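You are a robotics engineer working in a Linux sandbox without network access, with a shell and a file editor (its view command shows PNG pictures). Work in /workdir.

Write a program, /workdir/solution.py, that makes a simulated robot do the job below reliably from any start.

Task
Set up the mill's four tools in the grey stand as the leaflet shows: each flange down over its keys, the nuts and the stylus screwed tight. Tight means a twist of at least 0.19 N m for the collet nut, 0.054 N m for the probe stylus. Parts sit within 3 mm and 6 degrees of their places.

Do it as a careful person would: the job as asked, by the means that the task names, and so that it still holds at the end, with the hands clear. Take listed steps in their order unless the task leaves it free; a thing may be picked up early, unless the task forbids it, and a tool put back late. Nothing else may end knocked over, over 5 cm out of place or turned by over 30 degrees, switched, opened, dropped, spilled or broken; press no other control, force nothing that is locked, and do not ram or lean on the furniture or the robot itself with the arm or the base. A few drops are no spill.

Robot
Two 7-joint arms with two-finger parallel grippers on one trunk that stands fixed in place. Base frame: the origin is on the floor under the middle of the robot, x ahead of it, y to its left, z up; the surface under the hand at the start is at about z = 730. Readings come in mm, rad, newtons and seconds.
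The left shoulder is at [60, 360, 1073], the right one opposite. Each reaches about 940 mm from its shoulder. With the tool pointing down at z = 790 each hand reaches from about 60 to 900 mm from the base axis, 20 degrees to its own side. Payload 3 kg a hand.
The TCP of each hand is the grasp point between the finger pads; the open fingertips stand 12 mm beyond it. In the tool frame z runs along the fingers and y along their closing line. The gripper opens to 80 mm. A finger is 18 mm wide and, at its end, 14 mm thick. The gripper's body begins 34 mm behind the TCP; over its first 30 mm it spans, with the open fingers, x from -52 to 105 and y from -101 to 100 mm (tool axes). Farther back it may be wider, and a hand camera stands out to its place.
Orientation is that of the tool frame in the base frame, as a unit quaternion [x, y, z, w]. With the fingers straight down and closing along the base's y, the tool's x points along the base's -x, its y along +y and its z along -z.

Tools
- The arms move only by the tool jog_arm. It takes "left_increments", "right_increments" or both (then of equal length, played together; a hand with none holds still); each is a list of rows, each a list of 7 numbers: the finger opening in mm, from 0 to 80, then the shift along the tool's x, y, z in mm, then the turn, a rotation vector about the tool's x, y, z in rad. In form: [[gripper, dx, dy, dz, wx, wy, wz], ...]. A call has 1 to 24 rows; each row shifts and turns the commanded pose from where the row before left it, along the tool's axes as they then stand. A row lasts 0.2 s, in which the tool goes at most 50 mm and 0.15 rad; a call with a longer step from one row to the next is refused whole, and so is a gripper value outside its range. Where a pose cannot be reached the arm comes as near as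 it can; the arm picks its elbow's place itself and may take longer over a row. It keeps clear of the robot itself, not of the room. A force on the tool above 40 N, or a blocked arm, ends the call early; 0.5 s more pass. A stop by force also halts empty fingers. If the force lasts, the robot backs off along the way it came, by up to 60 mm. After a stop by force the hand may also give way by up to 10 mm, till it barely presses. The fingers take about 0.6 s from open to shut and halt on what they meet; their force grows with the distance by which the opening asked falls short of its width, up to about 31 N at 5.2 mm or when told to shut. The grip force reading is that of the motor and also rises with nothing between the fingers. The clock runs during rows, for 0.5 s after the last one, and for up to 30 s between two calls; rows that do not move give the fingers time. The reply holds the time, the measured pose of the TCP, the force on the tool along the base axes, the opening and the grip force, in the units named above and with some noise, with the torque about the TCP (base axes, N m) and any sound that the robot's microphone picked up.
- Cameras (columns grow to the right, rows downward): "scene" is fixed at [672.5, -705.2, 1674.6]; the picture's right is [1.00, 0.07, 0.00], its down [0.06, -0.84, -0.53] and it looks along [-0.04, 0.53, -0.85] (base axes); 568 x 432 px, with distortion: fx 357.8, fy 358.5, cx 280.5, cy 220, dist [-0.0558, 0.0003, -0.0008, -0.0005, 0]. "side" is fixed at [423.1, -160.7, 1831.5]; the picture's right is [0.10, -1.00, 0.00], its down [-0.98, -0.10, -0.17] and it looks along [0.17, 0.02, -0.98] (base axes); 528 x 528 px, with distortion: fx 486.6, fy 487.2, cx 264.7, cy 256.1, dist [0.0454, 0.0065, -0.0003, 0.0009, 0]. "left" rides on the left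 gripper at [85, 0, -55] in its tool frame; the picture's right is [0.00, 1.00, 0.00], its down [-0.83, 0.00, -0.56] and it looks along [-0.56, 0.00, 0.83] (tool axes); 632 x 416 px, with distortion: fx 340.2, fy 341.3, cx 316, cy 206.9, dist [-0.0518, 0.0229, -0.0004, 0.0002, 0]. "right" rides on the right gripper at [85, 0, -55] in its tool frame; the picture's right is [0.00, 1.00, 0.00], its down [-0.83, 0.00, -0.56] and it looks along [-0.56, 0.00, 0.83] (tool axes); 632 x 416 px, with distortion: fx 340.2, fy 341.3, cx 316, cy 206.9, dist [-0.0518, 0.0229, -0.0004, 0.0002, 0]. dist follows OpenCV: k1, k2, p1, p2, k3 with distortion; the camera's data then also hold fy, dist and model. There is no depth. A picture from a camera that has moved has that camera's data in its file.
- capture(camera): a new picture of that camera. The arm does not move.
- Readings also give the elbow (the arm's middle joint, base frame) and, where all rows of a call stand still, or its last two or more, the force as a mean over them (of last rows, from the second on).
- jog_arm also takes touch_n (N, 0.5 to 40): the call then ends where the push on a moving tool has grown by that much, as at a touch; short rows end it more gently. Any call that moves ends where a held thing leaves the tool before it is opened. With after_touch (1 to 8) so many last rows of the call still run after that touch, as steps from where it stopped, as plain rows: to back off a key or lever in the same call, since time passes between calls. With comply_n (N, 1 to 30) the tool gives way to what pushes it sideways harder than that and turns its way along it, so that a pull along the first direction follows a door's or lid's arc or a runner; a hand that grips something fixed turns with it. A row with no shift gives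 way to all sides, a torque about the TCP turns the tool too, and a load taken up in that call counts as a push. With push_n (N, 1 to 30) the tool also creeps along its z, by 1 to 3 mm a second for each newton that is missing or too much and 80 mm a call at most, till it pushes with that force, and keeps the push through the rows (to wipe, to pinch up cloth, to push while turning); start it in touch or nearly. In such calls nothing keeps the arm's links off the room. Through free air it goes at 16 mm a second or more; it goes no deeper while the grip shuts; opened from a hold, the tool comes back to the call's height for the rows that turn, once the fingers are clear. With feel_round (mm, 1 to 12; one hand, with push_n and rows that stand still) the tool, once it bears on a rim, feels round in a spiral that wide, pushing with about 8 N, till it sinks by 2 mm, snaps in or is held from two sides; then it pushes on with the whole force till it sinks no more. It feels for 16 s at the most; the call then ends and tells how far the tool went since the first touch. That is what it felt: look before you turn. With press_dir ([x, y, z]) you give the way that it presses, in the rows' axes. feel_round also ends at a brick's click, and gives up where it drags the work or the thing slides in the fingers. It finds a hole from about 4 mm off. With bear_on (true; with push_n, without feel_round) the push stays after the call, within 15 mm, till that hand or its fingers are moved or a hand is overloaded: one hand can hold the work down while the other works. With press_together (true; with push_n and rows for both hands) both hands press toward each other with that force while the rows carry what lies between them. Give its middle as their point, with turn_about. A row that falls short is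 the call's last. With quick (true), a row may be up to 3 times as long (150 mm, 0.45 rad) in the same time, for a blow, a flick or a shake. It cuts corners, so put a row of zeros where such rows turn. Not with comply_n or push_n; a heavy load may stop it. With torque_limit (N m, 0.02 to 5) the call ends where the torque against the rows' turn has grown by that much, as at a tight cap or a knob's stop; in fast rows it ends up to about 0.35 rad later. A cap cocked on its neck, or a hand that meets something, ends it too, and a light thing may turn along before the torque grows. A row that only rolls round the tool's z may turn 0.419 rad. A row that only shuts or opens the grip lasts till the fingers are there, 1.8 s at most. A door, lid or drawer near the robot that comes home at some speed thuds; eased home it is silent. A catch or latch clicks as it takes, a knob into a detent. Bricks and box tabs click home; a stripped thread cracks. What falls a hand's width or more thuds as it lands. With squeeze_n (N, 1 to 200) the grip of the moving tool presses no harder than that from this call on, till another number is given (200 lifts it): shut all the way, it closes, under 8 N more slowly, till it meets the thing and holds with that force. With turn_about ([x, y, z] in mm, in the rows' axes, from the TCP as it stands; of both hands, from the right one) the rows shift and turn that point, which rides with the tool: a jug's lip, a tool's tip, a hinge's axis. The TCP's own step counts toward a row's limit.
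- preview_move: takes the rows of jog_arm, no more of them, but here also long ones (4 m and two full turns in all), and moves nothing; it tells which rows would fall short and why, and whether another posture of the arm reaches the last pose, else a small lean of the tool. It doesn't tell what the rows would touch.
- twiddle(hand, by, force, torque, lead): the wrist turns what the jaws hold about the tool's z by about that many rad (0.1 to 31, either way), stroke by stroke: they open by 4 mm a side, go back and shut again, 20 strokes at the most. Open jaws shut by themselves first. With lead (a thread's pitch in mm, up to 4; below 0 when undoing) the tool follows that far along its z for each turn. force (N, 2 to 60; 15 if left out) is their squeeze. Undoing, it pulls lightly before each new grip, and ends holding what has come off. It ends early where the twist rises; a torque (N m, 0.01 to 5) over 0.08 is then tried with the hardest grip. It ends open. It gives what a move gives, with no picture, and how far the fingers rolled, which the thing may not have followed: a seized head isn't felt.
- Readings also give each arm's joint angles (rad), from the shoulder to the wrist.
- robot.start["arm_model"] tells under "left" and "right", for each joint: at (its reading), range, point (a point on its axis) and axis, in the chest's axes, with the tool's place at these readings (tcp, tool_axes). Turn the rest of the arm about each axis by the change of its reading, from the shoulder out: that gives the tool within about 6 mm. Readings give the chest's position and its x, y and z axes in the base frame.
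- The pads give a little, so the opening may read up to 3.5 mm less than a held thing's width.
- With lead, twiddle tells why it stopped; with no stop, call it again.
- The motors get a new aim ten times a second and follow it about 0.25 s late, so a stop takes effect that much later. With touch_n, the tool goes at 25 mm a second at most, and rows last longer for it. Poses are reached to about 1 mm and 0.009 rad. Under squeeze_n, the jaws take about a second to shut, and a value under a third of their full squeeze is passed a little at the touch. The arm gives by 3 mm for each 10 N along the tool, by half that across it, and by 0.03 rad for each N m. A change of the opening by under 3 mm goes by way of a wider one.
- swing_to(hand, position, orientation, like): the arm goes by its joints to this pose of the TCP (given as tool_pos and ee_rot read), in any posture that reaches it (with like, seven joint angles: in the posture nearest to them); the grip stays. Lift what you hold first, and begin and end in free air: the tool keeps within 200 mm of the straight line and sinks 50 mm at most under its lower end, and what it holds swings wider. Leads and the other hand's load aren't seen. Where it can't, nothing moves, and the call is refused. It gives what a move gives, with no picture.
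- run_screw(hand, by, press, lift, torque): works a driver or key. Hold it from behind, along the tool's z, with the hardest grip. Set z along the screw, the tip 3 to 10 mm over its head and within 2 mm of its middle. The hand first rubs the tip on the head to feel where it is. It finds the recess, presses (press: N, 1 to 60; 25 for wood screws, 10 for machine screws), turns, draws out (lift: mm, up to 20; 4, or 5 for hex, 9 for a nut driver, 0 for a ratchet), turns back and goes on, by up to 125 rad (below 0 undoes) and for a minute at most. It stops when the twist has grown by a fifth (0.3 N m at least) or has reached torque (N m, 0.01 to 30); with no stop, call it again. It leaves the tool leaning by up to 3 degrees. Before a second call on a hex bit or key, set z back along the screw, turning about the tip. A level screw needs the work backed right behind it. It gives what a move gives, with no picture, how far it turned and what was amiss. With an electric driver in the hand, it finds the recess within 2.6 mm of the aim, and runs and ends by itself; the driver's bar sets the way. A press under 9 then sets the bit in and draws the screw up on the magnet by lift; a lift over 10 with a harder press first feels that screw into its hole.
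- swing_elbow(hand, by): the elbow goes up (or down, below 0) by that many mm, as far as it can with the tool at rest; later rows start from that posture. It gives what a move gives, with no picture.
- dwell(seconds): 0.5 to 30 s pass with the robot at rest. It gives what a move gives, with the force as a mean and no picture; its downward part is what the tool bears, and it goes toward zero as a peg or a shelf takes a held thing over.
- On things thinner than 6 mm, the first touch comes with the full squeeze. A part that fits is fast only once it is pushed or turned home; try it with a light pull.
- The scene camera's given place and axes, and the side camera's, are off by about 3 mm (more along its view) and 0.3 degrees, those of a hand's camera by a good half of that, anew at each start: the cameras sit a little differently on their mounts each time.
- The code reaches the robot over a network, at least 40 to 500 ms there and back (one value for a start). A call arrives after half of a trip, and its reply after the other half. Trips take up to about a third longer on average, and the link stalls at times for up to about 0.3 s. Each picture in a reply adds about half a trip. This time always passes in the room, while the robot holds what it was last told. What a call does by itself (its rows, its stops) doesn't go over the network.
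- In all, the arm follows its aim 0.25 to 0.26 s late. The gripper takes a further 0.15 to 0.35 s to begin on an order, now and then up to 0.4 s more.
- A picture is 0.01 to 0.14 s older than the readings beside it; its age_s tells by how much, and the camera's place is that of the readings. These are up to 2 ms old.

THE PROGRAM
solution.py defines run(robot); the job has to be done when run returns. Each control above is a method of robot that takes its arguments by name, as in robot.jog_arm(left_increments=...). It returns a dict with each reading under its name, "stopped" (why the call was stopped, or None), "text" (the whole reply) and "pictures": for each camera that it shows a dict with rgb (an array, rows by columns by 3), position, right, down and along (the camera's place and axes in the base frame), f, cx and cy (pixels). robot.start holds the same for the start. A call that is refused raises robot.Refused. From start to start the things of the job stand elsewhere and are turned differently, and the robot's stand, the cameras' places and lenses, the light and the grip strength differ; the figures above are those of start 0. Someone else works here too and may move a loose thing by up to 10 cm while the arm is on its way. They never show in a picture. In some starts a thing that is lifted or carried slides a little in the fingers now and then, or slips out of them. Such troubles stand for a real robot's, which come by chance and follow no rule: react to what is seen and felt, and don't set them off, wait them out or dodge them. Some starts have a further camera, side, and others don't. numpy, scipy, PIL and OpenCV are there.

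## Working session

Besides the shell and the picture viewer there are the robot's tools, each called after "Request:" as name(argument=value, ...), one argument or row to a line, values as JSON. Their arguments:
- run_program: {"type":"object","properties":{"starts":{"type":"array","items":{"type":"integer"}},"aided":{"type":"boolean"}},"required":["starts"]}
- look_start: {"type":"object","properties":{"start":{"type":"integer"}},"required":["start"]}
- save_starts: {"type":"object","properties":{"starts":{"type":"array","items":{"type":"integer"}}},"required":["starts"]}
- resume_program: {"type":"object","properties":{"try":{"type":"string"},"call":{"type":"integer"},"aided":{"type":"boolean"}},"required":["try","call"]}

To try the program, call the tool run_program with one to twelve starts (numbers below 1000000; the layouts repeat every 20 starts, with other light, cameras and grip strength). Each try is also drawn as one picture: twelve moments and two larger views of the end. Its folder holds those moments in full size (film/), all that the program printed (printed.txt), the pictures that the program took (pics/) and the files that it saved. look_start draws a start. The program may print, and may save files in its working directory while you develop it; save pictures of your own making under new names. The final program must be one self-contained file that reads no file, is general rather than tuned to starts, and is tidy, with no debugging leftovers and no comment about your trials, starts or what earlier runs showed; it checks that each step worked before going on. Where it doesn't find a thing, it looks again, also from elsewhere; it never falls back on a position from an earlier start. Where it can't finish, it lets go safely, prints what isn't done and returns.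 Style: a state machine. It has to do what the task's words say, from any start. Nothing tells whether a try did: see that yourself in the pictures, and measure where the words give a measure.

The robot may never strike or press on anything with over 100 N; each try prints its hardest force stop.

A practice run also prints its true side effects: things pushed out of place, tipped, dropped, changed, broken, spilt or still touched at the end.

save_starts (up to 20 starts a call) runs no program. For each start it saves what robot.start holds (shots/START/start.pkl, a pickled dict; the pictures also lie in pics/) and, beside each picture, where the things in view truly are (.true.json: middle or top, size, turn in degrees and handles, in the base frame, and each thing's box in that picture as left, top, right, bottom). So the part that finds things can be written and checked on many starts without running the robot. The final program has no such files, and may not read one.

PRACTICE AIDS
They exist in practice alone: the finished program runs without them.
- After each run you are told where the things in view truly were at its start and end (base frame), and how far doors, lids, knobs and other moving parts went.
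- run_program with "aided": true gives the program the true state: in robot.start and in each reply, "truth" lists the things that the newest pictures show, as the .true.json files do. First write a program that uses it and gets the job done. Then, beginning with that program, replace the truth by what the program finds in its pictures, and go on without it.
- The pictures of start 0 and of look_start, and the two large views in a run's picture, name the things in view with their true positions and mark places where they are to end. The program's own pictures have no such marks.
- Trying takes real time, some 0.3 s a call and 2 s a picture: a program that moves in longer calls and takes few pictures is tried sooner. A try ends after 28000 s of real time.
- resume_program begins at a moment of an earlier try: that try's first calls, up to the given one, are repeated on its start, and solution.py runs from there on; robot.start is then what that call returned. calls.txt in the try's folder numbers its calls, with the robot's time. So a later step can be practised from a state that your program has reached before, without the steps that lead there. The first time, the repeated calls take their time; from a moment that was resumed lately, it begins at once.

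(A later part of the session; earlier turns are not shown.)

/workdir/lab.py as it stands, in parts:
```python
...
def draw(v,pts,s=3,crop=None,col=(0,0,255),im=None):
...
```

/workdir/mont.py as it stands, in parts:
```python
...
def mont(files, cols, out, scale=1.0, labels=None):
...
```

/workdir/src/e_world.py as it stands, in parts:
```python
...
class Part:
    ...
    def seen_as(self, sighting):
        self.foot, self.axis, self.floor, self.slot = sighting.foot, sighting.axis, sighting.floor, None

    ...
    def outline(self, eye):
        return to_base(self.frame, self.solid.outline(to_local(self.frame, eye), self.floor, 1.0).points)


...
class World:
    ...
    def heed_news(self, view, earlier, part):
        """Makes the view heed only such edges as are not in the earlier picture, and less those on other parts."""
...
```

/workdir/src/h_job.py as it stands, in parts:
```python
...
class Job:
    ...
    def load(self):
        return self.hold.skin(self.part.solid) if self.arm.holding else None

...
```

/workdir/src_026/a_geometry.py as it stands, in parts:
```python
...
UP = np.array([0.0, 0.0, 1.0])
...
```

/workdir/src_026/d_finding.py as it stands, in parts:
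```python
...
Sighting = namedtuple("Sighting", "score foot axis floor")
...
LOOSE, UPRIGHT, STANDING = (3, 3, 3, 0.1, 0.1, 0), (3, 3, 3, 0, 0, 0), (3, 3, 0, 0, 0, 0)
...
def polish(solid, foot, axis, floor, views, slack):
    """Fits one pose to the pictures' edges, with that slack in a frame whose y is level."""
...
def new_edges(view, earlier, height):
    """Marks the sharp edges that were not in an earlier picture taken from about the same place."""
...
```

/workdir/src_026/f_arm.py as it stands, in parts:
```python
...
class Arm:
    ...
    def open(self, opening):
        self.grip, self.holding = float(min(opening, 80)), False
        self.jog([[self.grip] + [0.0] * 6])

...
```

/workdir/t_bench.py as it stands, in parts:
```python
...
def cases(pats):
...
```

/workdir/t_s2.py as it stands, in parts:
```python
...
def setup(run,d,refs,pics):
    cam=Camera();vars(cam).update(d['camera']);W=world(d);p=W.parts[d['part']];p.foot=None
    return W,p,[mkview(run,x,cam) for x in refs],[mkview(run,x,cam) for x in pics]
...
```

```bash
cd /workdir && cat > t_b2.py <<'EOF'
from t_bench import *
C=[c for c in cases(['028_']) if c[5][0]>605]
ims=[]
for run,t,d,refs,pics,T in C:
    W,p,R,V=setup(run,d,refs,pics)
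    if abs(T[2]-730-p.solid.length/2)>1.5: continue
    foot=T-UP*p.solid.length/2
    raw=[polish(p.solid,foot,UP,-1,[v],STANDING).score for v in V[:4]]
    for v,r in zip(V,R): v.heeded=new_edges(v,r,760);v.cache.clear()
    new=[polish(p.solid,foot,UP,-1,[v],STANDING).score for v in V[:4]]
    for v,r in zip(V,R): W.heed_news(v,r,p)
    al=[polish(p.solid,foot,UP,-1,[v],STANDING).score for v in V[:4]]
    print(run,t,p.kind.name,T,np.array(raw),np.array(new),np.array(al))
    p.seen_as(Sighting(0,foot,UP,-1));ims.append(draw(V[3],p.outline(V[3].eye),4,160))
mont(ims,5,'v/a.png',1)
EOF
python t_b2.py
```

```text
028_start40 1818.9 nut [ 633. -104.  742.] [0.09 0.12 0.13 0.4 ] [0.11 0.1  0.11 0.4 ] [0.11 0.1  0.11 0.37]
028_start41 282.3 red collet [ 623. -232.  747.] [0.31 0.23 0.35 0.38] [0.31 0.2  0.35 0.38] [0.31 0.2  0.35 0.26]
028_start41 469.1 green collet [ 630. -188.  747.] [0.09 0.22 0.15 0.3 ] [0.07 0.19 0.11 0.3 ] [0.07 0.19 0.11 0.3 ]
028_start41 873.7 blue collet [ 623. -161.  747.] [0.3  0.32 0.3  0.32] [0.3  0.3  0.3  0.32] [0.3  0.3  0.3  0.21]
028_start41 1127.9 end mill [ 643. -278.  767.] [0.03 0.   0.04 0.55] [0.02 0.   0.03 0.55] [0.   0.   0.01 0.47]
028_start42 436.2 green collet [640. -93. 747.] [ 0.1   0.01 -0.01  0.32] [0.11 0.03 0.02 0.32] [0.06 0.03 0.02 0.26]
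028_start42 884.5 blue collet [ 647. -136.  747.] [0.08 0.01 0.04 0.25] [0.06 0.02 0.04 0.25] [0.06 0.01 0.04 0.18]
028_start42 1420.2 nut [ 636. -199.  742.] [0.07 0.14 0.12 0.39] [0.11 0.15 0.13 0.39] [0.11 0.15 0.13 0.37]
028_start43 493.1 blue collet [ 632. -195.  747.] [0.07 0.12 0.12 0.27] [0.07 0.14 0.1  0.27] [0.07 0.14 0.1  0.27]
028_start43 1150.9 nut [ 610. -111.  742.] [0.42 0.49 0.47 0.45] [0.42 0.49 0.47 0.45] [0.42 0.49 0.47 0.45]
```

View /workdir/v/a.png

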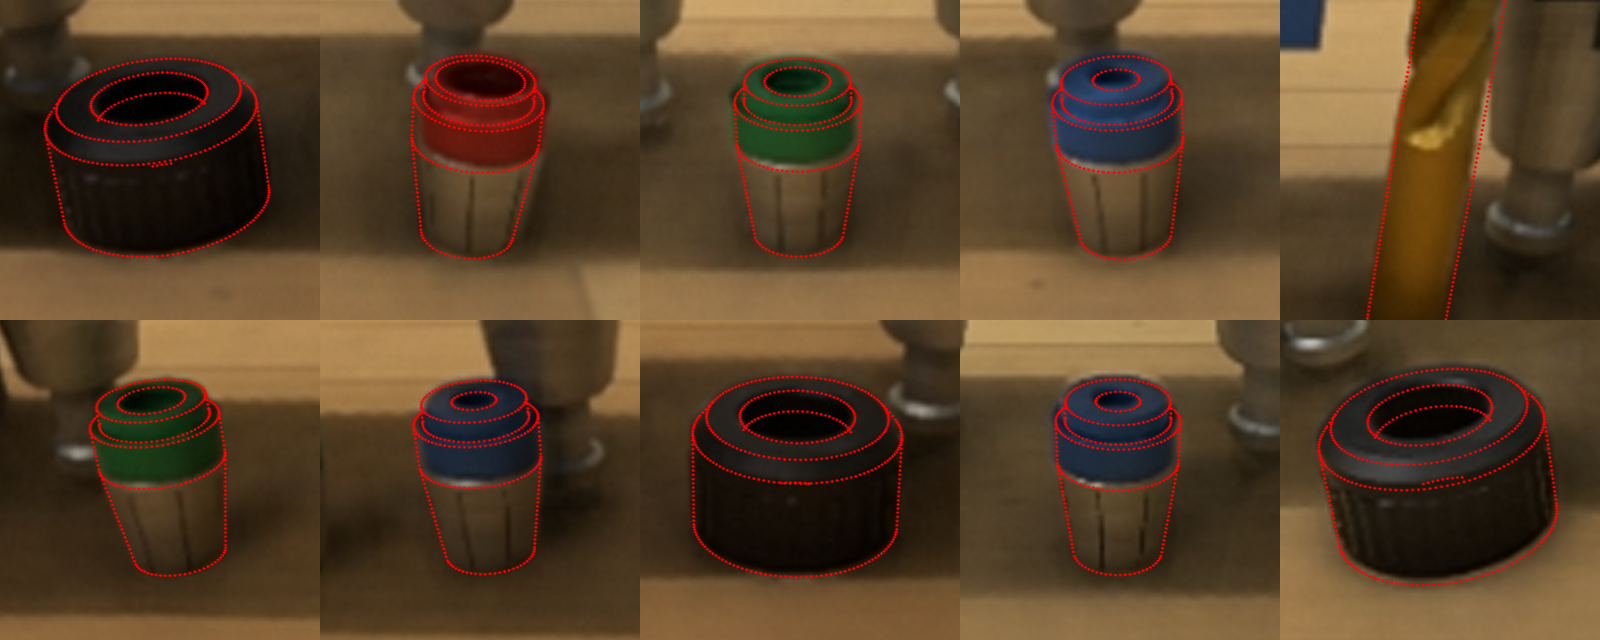

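```bash
cd /workdir && cat brief.sh; ./brief.sh 028_start40 660 745 250 | grep -v picture | head -50; echo; ./brief.sh 028_start41 600 622 250 | grep -v picture | head -40
```

```text
#!/bin/bash
# brief.sh run from_clock to_clock
awk -v a=$2 -v b=$3 '{ if ($2 ~ /^#/) t=$1+0; if (t>=a && t<=b) print }' runs/$1/log.txt | grep -v 'STATE judge\|STATE choose\|picture' | sed 's/np.float64//g; s/array//g; s/\(\.[0-9]\)[0-9]\{3,\}/\1/g; s/(right hand): //; s/the force on the tool changed by as much as was asked.*/TOUCH/; s/ \+/ /g' | grep -v -E "${5:-^ [0-9.]+ #[0-9]+ [0-9]+ [^a-z]*(touch_n[^a-z]*)?yaw.*j7 [-0-9.]+ $}" | cut -c1-${4:-260}
 SEEN judge 0.64 centre [ 576.2 -255.1 737.8] foot z 737.8 tilt 90.0 bearing 79 slot None TRUE [576.0, -255.0, 738.0] yaw -11.0 tilt 90 z [729.0, 747.0]
 676.6 #354 STATE grasp ('end mill', 0) att 6
 GRIP Pose(place=([ 568.5, -285. , 745.4]), yaw=(29.2), pitch=(30.0), roll=0.0) op 80 merit 0.2 hold Hold(foot=([ 7.9, -0. , 4.2]), axis=([-0.9, 0. , 0.5]), slot=None) None Pose(place=([ 490.5, -230.7, 745.4]), yaw=(-0.8), pitch=29.9, roll=0.0)
 690.7 #360 STATE lift ('end mill', 0) att 6
 693.7 #362 STATE set_down ('end mill', 0) att 6
 695.2 #363 5 [ 532.4 -271.8 762.3] yaw 22 p 30 F [-0.4, -0.3, -1.9] Tz 0.02 op 14.9 j7 -0.302 ['right hand out of reach, approached as far as the arm can: row 3 (row 3: joint 6 at its end (1 is at the shoul']
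 TROUBLE Trouble('the arm was stopped (blocked)')
 695.2 #363 STATE recover ('end mill', 0) att 6
 REFUSED swing_to it found no way there; nothing moved
 TROUBLE Refused('it found no way there; nothing moved')
 698.5 #364 STATE recover ('end mill', 0) att 7
 713.3 #367 22 {'touch_n': 4} [ 532.9 -269.5 754.2] yaw 21 p 30 F [0.2, 0.3, -1.4] Tz 0.01 op 14.9 j7 -0.328 ['right hand out of reach, approached as far as the arm can: row 15 (row 15: joint 6 at its end (1 is at the sho']
 TROUBLE Trouble('the arm was stopped (blocked)')
 713.3 #367 STATE recover ('end mill', 0) att 8
 722.3 #369 0 {'hand': 'right', 'position': [500, -300, 1100], 'orientation': [0, 1, 0, 0], 'like': [0.1, -0.3, 0.1, 2.45, 0.03, 1.0, 0.2]} [ 500.3 -300. 1100.3] yaw -0 p -0 F [0.3, 0.0, -0.5] Tz 0.0 op 14.9 j7 0.127 

 cpu grasp 11.7
 613.3 #301 STATE lift ('green collet', 1) att 11.5
 616.5 #303 STATE carry ('green collet', 1) att 11.5
 618.1 #304 6 [ 560.3 -187. 774. ] yaw -170 p -55 F [-1.5, 0.3, -0.5] Tz -0.02 op 23.6 j7 -0.644 ['right hand out of reach, approached as far as the arm can: row 3 (row 3: joint 5 at its end (1 is at the shoul']
 TROUBLE Trouble('the arm was stopped (blocked)')
 618.1 #304 STATE recover ('green collet', 1) att 11.5
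 REFUSED swing_to it found no way there; nothing moved
 TROUBLE Refused('it found no way there; nothing moved')
 620.8 #305 STATE recover ('green collet', 1) att 12.5
 620.8 #305 STATE set_down ('green collet', 1) att 13.5
```

```bash
cd /workdir && cat t_cov.py t_w.py; python - <<'EOF'
import pickle
s,C=pickle.load(open('/workdir/runs/028_start40/calls.pkl','rb'))
for k,v in s['arm_model']['right'].items(): print(k,v)
EOF
```

```text
from t_p import *
def cov(idx,tl,b,y):
    out=[]
    for x in range(600,665,8):
        M,J=make();W=J.world
        for k,(p,(kind,pk)) in enumerate(zip(W.parts,LEAFLET)):
            if k<idx: p.pocket=pk;p.seen_as(Sighting(1,W.stand.pocket(pk)+kind.seat*UP,UP,kind.hidden-1));p.placed=True
        p=J.part=W.parts[idx];p.pocket=LEAFLET[idx][1]
        ax=heading(b)*math.sin(math.radians(tl))+UP*math.cos(math.radians(tl))
        c=np.r_[x,y,730.]+rest_height(p.solid,ax[None])[0]*UP
        p.seen_as(Sighting(1,c-ax*p.solid.length/2,ax,-1))
        r=J.drawing_grip()
        out.append('%d:'%x+('y%.0f p%.0f b%.1f op%.0f'%(r[0].pose.yaw,r[0].pose.pitch,r[0].merit,r[0].opening) if r else '-'))
    return ' '.join(out)
if __name__=='__main__':
    C=[(11,0,0),(11,180,0),(11,90,0),(11,90,90),(11,90,45),(5,0,0),(5,82,0),(5,82,90),(5,82,45),(7,90,90),(8,90,90),(13,90,90),(13,0,0)]
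    for c in C[int(sys.argv[1])::2]:
        for y in(-220,-190):
            t=time.time();print(LEAFLET[c[0]][0].name,c[1:],y,cov(*c,y),'%.0fs'%(time.time()-t),flush=True)
import pickle,sys,numpy as np,cv2
from scipy.spatial.transform import Rotation as R
np.set_printoptions(suppress=True,precision=2,linewidth=200)
def fk(start,q,side='right'):
    m=start['arm_model'][side];J=[dict(point=p,axis=a,at=t) for p,a,t in zip(m['point'],m['axis'],m['at'])]
    T=np.eye(4);pts=[];axs=[]
    for j,a in zip(J,q):
        p=np.array(j['point']);ax=np.array(j['axis'])
        pts.append(T[:3,:3]@p+T[:3,3]);axs.append(T[:3,:3]@ax)
        Rm=R.from_rotvec(ax*(a-j['at'])).as_matrix();D=np.eye(4);D[:3,:3]=Rm;D[:3,3]=p-Rm@p;T=T@D
    return np.array(pts)+[0,0,1073],np.array(axs),T[:3,:3]@np.array(m['tcp'])+T[:3,3]+[0,0,1073]
if __name__=='__main__':
    st,C=pickle.load(open('runs/026_start84/calls.pkl','rb'))
    best=None
    for n,k,c in C:
        if isinstance(c,dict) and 'right_ee_rot' in c:
            A=R.from_quat(c['right_ee_rot']).as_matrix().T
            if A[2,2]>-0.7 and c['right_tool_pos'][2]<760: best=c
    p,a,t=fk(st,best['right_joint angles']);print(best['right_tool_pos'],best['right_joint angles'],t);print(p);print(a)
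at [0.17488, -0.08831, 0.09198, 2.15339, 0.00925, 1.07617, 0.2618]
range [[-2.86234, 2.86234], [-1.72788, 1.72788], [-2.86234, 2.86234], [0.10472, 3.03687], [-2.86234, 2.86234], [-0.57596, 3.12414], [-3.64774, 2.07694]]
point [[60.0, -360.0, 0.0], [60.0, -360.0, 0.0], [32.6, -364.8, 314.8], [111.8, -343.1, 322.0], [475.9, -244.7, 212.3], [475.9, -244.7, 212.3], [560.9, -221.9, 105.3]]
axis [[0.0, 0.0, 1.0], [-0.1739, 0.9848, 0.0], [-0.0868, -0.0153, 0.9961], [-0.2634, 0.9647, -0.0081], [0.85, 0.2281, -0.4748], [-0.2592, 0.9658, 0.0], [-0.0001, 0.0, -1.0]]
slides [False, False, False, False, False, False, False]
tcp [560.8, -221.9, 5.3]
tool_axes [[-1.0, -0.0004, 0.0001], [-0.0004, 1.0, 0.0], [-0.0001, 0.0, -1.0]]
```

```bash
cd /workdir && cat > t_j.py <<'EOF'
import pickle,sys,numpy as np,math
from scipy.spatial.transform import Rotation as R
np.set_printoptions(suppress=True,precision=2,linewidth=200)
st,C=pickle.load(open(f'runs/{sys.argv[1]}/calls.pkl','rb'));a,b=float(sys.argv[2]),float(sys.argv[3])
for n,k,c in C:
    if isinstance(c,dict) and 'right_ee_rot' in c and a<=c.get('clock',0)<=b and n!='capture':
        A=R.from_quat(c['right_ee_rot']).as_matrix().T
        print('%.1f'%c['clock'],n,np.array(c['right_tool_pos']).round(),'yaw %.0f p %.0f'%(math.degrees(math.atan2(A[1,1],A[1,0]))-90,math.degrees(math.atan2(-A[0,2],-A[2,2]))),np.array(c['right_joint angles']),np.array(c['right_elbow']).round(),'X' if 'out of reach' in c['text'] else '')
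EOF
python t_j.py 028_start40 650 730; echo; python t_j.py 028_start41 560 626; echo;  python t_j.py 028_start41 1170 1260
```

```text
652.5 jog_arm [ 594. -531.  923.] yaw 60 p -9 [-0.62  0.28  0.36  2.12 -0.35  0.83 -1.08] [ 208. -428. 1359.] 
655.6 jog_arm [ 584. -504.  923.] yaw -15 p -10 [-0.5   0.28  0.24  2.09 -0.07  0.96  0.04] [ 213. -418. 1355.] 
672.7 jog_arm [ 575. -252.  814.] yaw -19 p -0 [-0.11  0.42  0.29  2.29 -0.26  0.46  0.72] [ 262. -358. 1327.] 
676.6 jog_arm [ 550. -289.  874.] yaw 54 p 1 [-0.47  0.23  0.59  2.42 -0.23  0.55 -0.64] [ 205. -382. 1365.] 
683.5 jog_arm [ 570. -281.  803.] yaw 30 p 30 [-0.46  0.55  0.52  2.55 -0.06 -0.35 -0.52] [ 282. -424. 1308.] 
684.8 jog_arm [ 569. -281.  788.] yaw 30 p 30 [-0.44  0.59  0.49  2.54 -0.06 -0.38 -0.54] [ 292. -425. 1294.] 
685.7 jog_arm [ 568. -285.  788.] yaw 29 p 30 [-0.44  0.59  0.49  2.54 -0.05 -0.39 -0.53] [ 290. -427. 1293.] 
688.8 jog_arm [ 570. -286.  746.] yaw 29 p 30 [-0.38  0.73  0.42  2.48 -0.05 -0.46 -0.57] [ 321. -430. 1260.] 
690.7 jog_arm [ 570. -285.  746.] yaw 29 p 30 [-0.38  0.73  0.42  2.48 -0.05 -0.46 -0.57] [ 321. -430. 1260.] 
692.5 jog_arm [ 547. -285.  748.] yaw 29 p 30 [-0.39  0.71  0.43  2.55 -0.06 -0.51 -0.56] [ 314. -426. 1264.] 
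693.7 jog_arm [ 546. -285.  756.] yaw 29 p 30 [-0.39  0.68  0.44  2.57 -0.06 -0.49 -0.56] [ 311. -426. 1274.] 
695.2 jog_arm [ 532. -272.  762.] yaw 22 p 30 [-0.16  0.62  0.27  2.61 -0.05 -0.57 -0.3 ] [ 308. -377. 1286.] X
698.5 jog_arm [ 533. -269. 1061.] yaw 21 p 30 [-1.95  0.68  2.07  2.6  -0.94  0.54  0.45] [  67. -540. 1346.] 
704.1 jog_arm [ 533. -268.  941.] yaw 21 p 30 [-1.55  0.22  1.52  2.66 -0.99 -0.01  0.53] [ 143. -431. 1382.] 
709.6 jog_arm [ 533. -268.  822.] yaw 21 p 30 [-0.07  0.39  0.16  2.68 -0.23 -0.44 -0.07] [ 256. -358. 1335.] 
713.3 jog_arm [ 533. -270.  754.] yaw 21 p 30 [-0.15  0.65  0.28  2.6  -0.01 -0.58 -0.33] [ 317. -376. 1276.] X
716.9 jog_arm [ 533. -270. 1061.] yaw 22 p 30 [-1.96  0.66  2.08  2.6  -0.91  0.52  0.42] [  64. -537. 1345.] 
722.3 swing_to [ 500. -300. 1100.] yaw -0 p -0 [ 0.11 -0.33  0.02  2.35  0.01  1.13  0.13] [  34. -362. 1397.] 
727.8 jog_arm [ 500. -299.  980.] yaw -0 p -0 [ 0.11 -0.18  0.03  2.53  0.01  0.79  0.13] [  89. -354. 1400.] 

571.9 jog_arm [ 572. -112.  858.] yaw -38 p 25 [-0.19  0.49  0.72  2.17 -1.18  0.78  2.07] [ 270. -348. 1321.] 
575.4 jog_arm [ 573. -261.  859.] yaw 38 p 25 [-0.93  0.55  0.89  2.43 -1.16  0.11  0.29] [ 237. -488. 1315.] 
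579.2 jog_arm [ 670. -149.  962.] yaw 32 p 0 [-0.55  0.7   1.06  1.77 -0.68  1.09  0.19] [ 295. -424. 1287.] 
582.0 jog_arm [ 669. -148.  962.] yaw -41 p -0 [-0.4   0.57  0.85  1.79 -0.49  1.01  1.36] [ 282. -388. 1310.] 
585.6 jog_arm [ 565. -135.  847.] yaw -38 p 25 [-0.12  0.44  0.59  2.23 -1.17  0.67  2.06] [ 258. -339. 1330.] 
588.4 jog_arm [ 564. -238.  846.] yaw 38 p 25 [-0.73  0.51  0.73  2.42 -1.19  0.03  0.4 ] [ 248. -455. 1320.] 
606.8 jog_arm [ 591. -187.  775.] yaw -176 p -55 [-0.56  0.8   0.81  2.32 -2.74  0.87 -0.73] [ 316. -453. 1255.] 
607.9 jog_arm [ 591. -188.  760.] yaw -176 p -55 [-0.55  0.83  0.79  2.3  -2.76  0.89 -0.72] [ 325. -451. 1243.] 
608.7 jog_arm [ 590. -187.  759.] yaw -176 p -55 [-0.56  0.84  0.8   2.31 -2.76  0.89 -0.73] [ 325. -455. 1239.] 
611.4 jog_arm [ 626. -187.  759.] yaw -176 p -55 [-0.52  0.88  0.77  2.19 -2.75  0.82 -0.77] [ 332. -451. 1229.] 
613.3 jog_arm [ 626. -187.  759.] yaw -176 p -55 [-0.52  0.88  0.77  2.19 -2.75  0.82 -0.77] [ 332. -451. 1229.] 
615.5 jog_arm [ 591. -187.  762.] yaw -176 p -55 [-0.56  0.83  0.8   2.31 -2.76  0.89 -0.73] [ 322. -453. 1241.] 
616.5 jog_arm [ 590. -188.  770.] yaw -176 p -55 [-0.56  0.81  0.81  2.32 -2.74  0.87 -0.73] [ 320. -451. 1250.] 
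618.1 jog_arm [ 560. -187.  774.] yaw -170 p -55 [-0.55  0.72  0.78  2.4  -2.86  0.81 -0.64] [ 307. -442. 1270.] X
620.8 jog_arm [ 559. -186. 1060.] yaw -170 p -55 [-0.58 -0.2   0.86  2.29 -2.72 -0.03 -0.24] [  88. -303. 1390.] 
623.5 jog_arm [ 577. -188.  893.] yaw -173 p -55 [-0.52  0.31  0.81  2.4  -2.62  0.52 -0.57] [ 216. -383. 1356.] 
624.3 jog_arm [ 576. -188.  893.] yaw -173 p -55 [-0.52  0.31  0.81  2.4  -2.62  0.52 -0.57] [ 221. -385. 1357.] 
625.8 jog_arm [ 576. -188.  893.] yaw -173 p -55 [-0.52  0.3   0.81  2.4  -2.62  0.52 -0.57] [ 221. -385. 1357.] 

1171.3 jog_arm [ 587. -322.  859.] yaw 38 p 25 [-0.76  0.39  0.8   2.51  0.26  0.01 -0.96] [ 228. -436. 1345.] 
1174.1 jog_arm [ 577. -225.  867.] yaw -38 p 25 [ 1.55  0.7  -1.1   2.39  0.71  0.32  0.59] [ 139. -127. 1290.] 
1211.6 jog_arm [ 589. -265.  867.] yaw -231 p -36 [ 1.22  0.48 -0.96  2.38 -0.68  0.33 -1.26] [ 188. -205. 1330.] 
1215.7 jog_arm [ 593. -277.  790.] yaw -180 p -55 [-0.24  0.51  0.37  2.35 -2.86  0.68 -0.31] [ 282. -381. 1313.] 
1216.8 jog_arm [ 592. -277.  775.] yaw -180 p -55 [-0.51  0.63  0.61  2.35 -2.85  0.76 -0.49] [ 294. -438. 1288.] 
1217.6 jog_arm [ 593. -276.  775.] yaw -180 p -55 [-0.53  0.64  0.62  2.35 -2.85  0.76 -0.51] [ 293. -443. 1287.] 
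1220.4 jog_arm [ 630. -276.  775.] yaw -180 p -55 [-0.5   0.69  0.6   2.23 -2.84  0.69 -0.55] [ 304. -439. 1272.] 
1222.6 jog_arm [ 630. -276.  774.] yaw -180 p -55 [-0.5   0.69  0.6   2.23 -2.84  0.69 -0.55] [ 306. -441. 1272.] 
1225.0 jog_arm [ 587. -276.  778.] yaw -180 p -55 [-0.54  0.62  0.64  2.37 -2.85  0.76 -0.5 ] [ 292. -438. 1289.] 
1226.0 jog_arm [ 589. -277.  785.] yaw -180 p -55 [-0.55  0.6   0.64  2.38 -2.85  0.74 -0.5 ] [ 288. -438. 1297.] 
1227.5 jog_arm [ 530. -277.  789.] yaw -180 p -55 [-0.61  0.51  0.71  2.56 -2.86  0.83 -0.44] [ 263. -434. 1319.] 
1229.0 jog_arm [ 530. -276.  775.] yaw -180 p -55 [-0.33  0.48  0.47  2.54 -2.86  0.83 -0.31] [ 272. -392. 1320.] 
1230.3 jog_arm [ 530. -276.  775.] yaw -180 p -55 [-0.33  0.48  0.47  2.54 -2.86  0.83 -0.31] [ 272. -392. 1320.] 
1231.6 jog_arm [ 528. -277.  828.] yaw -180 p -55 [-0.56  0.34  0.7   2.59 -2.82  0.71 -0.36] [ 227. -402. 1352.] 
1234.4 jog_arm [ 543. -276.  840.] yaw -220 p 0 [-0.71  0.4   0.82  2.4  -0.58  0.53 -1.86] [ 234. -426. 1342.] 
1237.8 jog_arm [ 541. -278.  840.] yaw 52 p 0 [-0.47  0.32  0.59  2.43 -0.38  0.48 -0.46] [ 228. -394. 1351.] 
1239.8 jog_arm [ 544. -277.  833.] yaw 20 p 0 [-0.34  0.32  0.47  2.42 -0.32  0.46  0.05] [ 233. -379. 1348.] 
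1241.0 jog_arm [ 544. -278.  817.] yaw 20 p 0 [-0.32  0.36  0.43  2.41 -0.37  0.42  0.08] [ 243. -383. 1343.] 
1241.8 jog_arm [ 544. -277.  819.] yaw 20 p 0 [-0.32  0.36  0.44  2.41 -0.36  0.43  0.08] [ 243. -383. 1344.] 
1243.9 jog_arm [ 543. -276.  794.] yaw 20 p 0 [-0.27  0.42  0.38  2.4  -0.42  0.38  0.12] [ 260. -382. 1329.] 
1245.8 jog_arm [ 543. -276.  795.] yaw 20 p 0 [-0.27  0.42  0.38  2.4  -0.42  0.38  0.12] [ 260. -382. 1329.] 
1246.8 jog_arm [ 542. -277.  803.] yaw 20 p 0 [-0.29  0.4   0.4   2.41 -0.4   0.39  0.1 ] [ 252. -383. 1335.] 
1250.8 jog_arm [533. -65. 810.] yaw -1 p -0 [ 0.15  0.51  0.38  2.17 -0.37  0.52  0.83] [ 275. -296. 1313.] 
1253.9 jog_arm [671. -68. 978.] yaw -1 p -0 [ 0.07  0.52  0.45  1.64 -0.25  1.04  0.61] [ 279. -312. 1310.] 
1254.8 jog_arm [672. -67. 970.] yaw -1 p -0 [ 0.07  0.53  0.45  1.64 -0.26  1.03  0.61] [ 283. -312. 1307.] 
1255.6 jog_arm [671. -66. 970.] yaw -1 p -0 [ 0.07  0.53  0.45  1.64 -0.26  1.02  0.61] [ 281. -309. 1309.] 
1256.5 jog_arm [672. -67. 964.] yaw -1 p -0 [ 0.07  0.54  0.45  1.65 -0.26  1.01  0.61] [ 281. -308. 1301.] 
1257.3 jog_arm [672. -66. 964.] yaw -1 p 0 [ 0.08  0.55  0.44  1.64 -0.27  1.02  0.62] [ 283. -308. 1306.] 
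1258.0 jog_arm [672. -66. 964.] yaw -1 p -0 [ 0.08  0.55  0.44  1.64 -0.27  1.02  0.62] [ 283. -308. 1306.] 
1259.3 jog_arm [671. -66. 957.] yaw -1 p -0 [ 0.08  0.55  0.44  1.65 -0.27  1.01  0.62] [ 287. -307. 1303.] 
```

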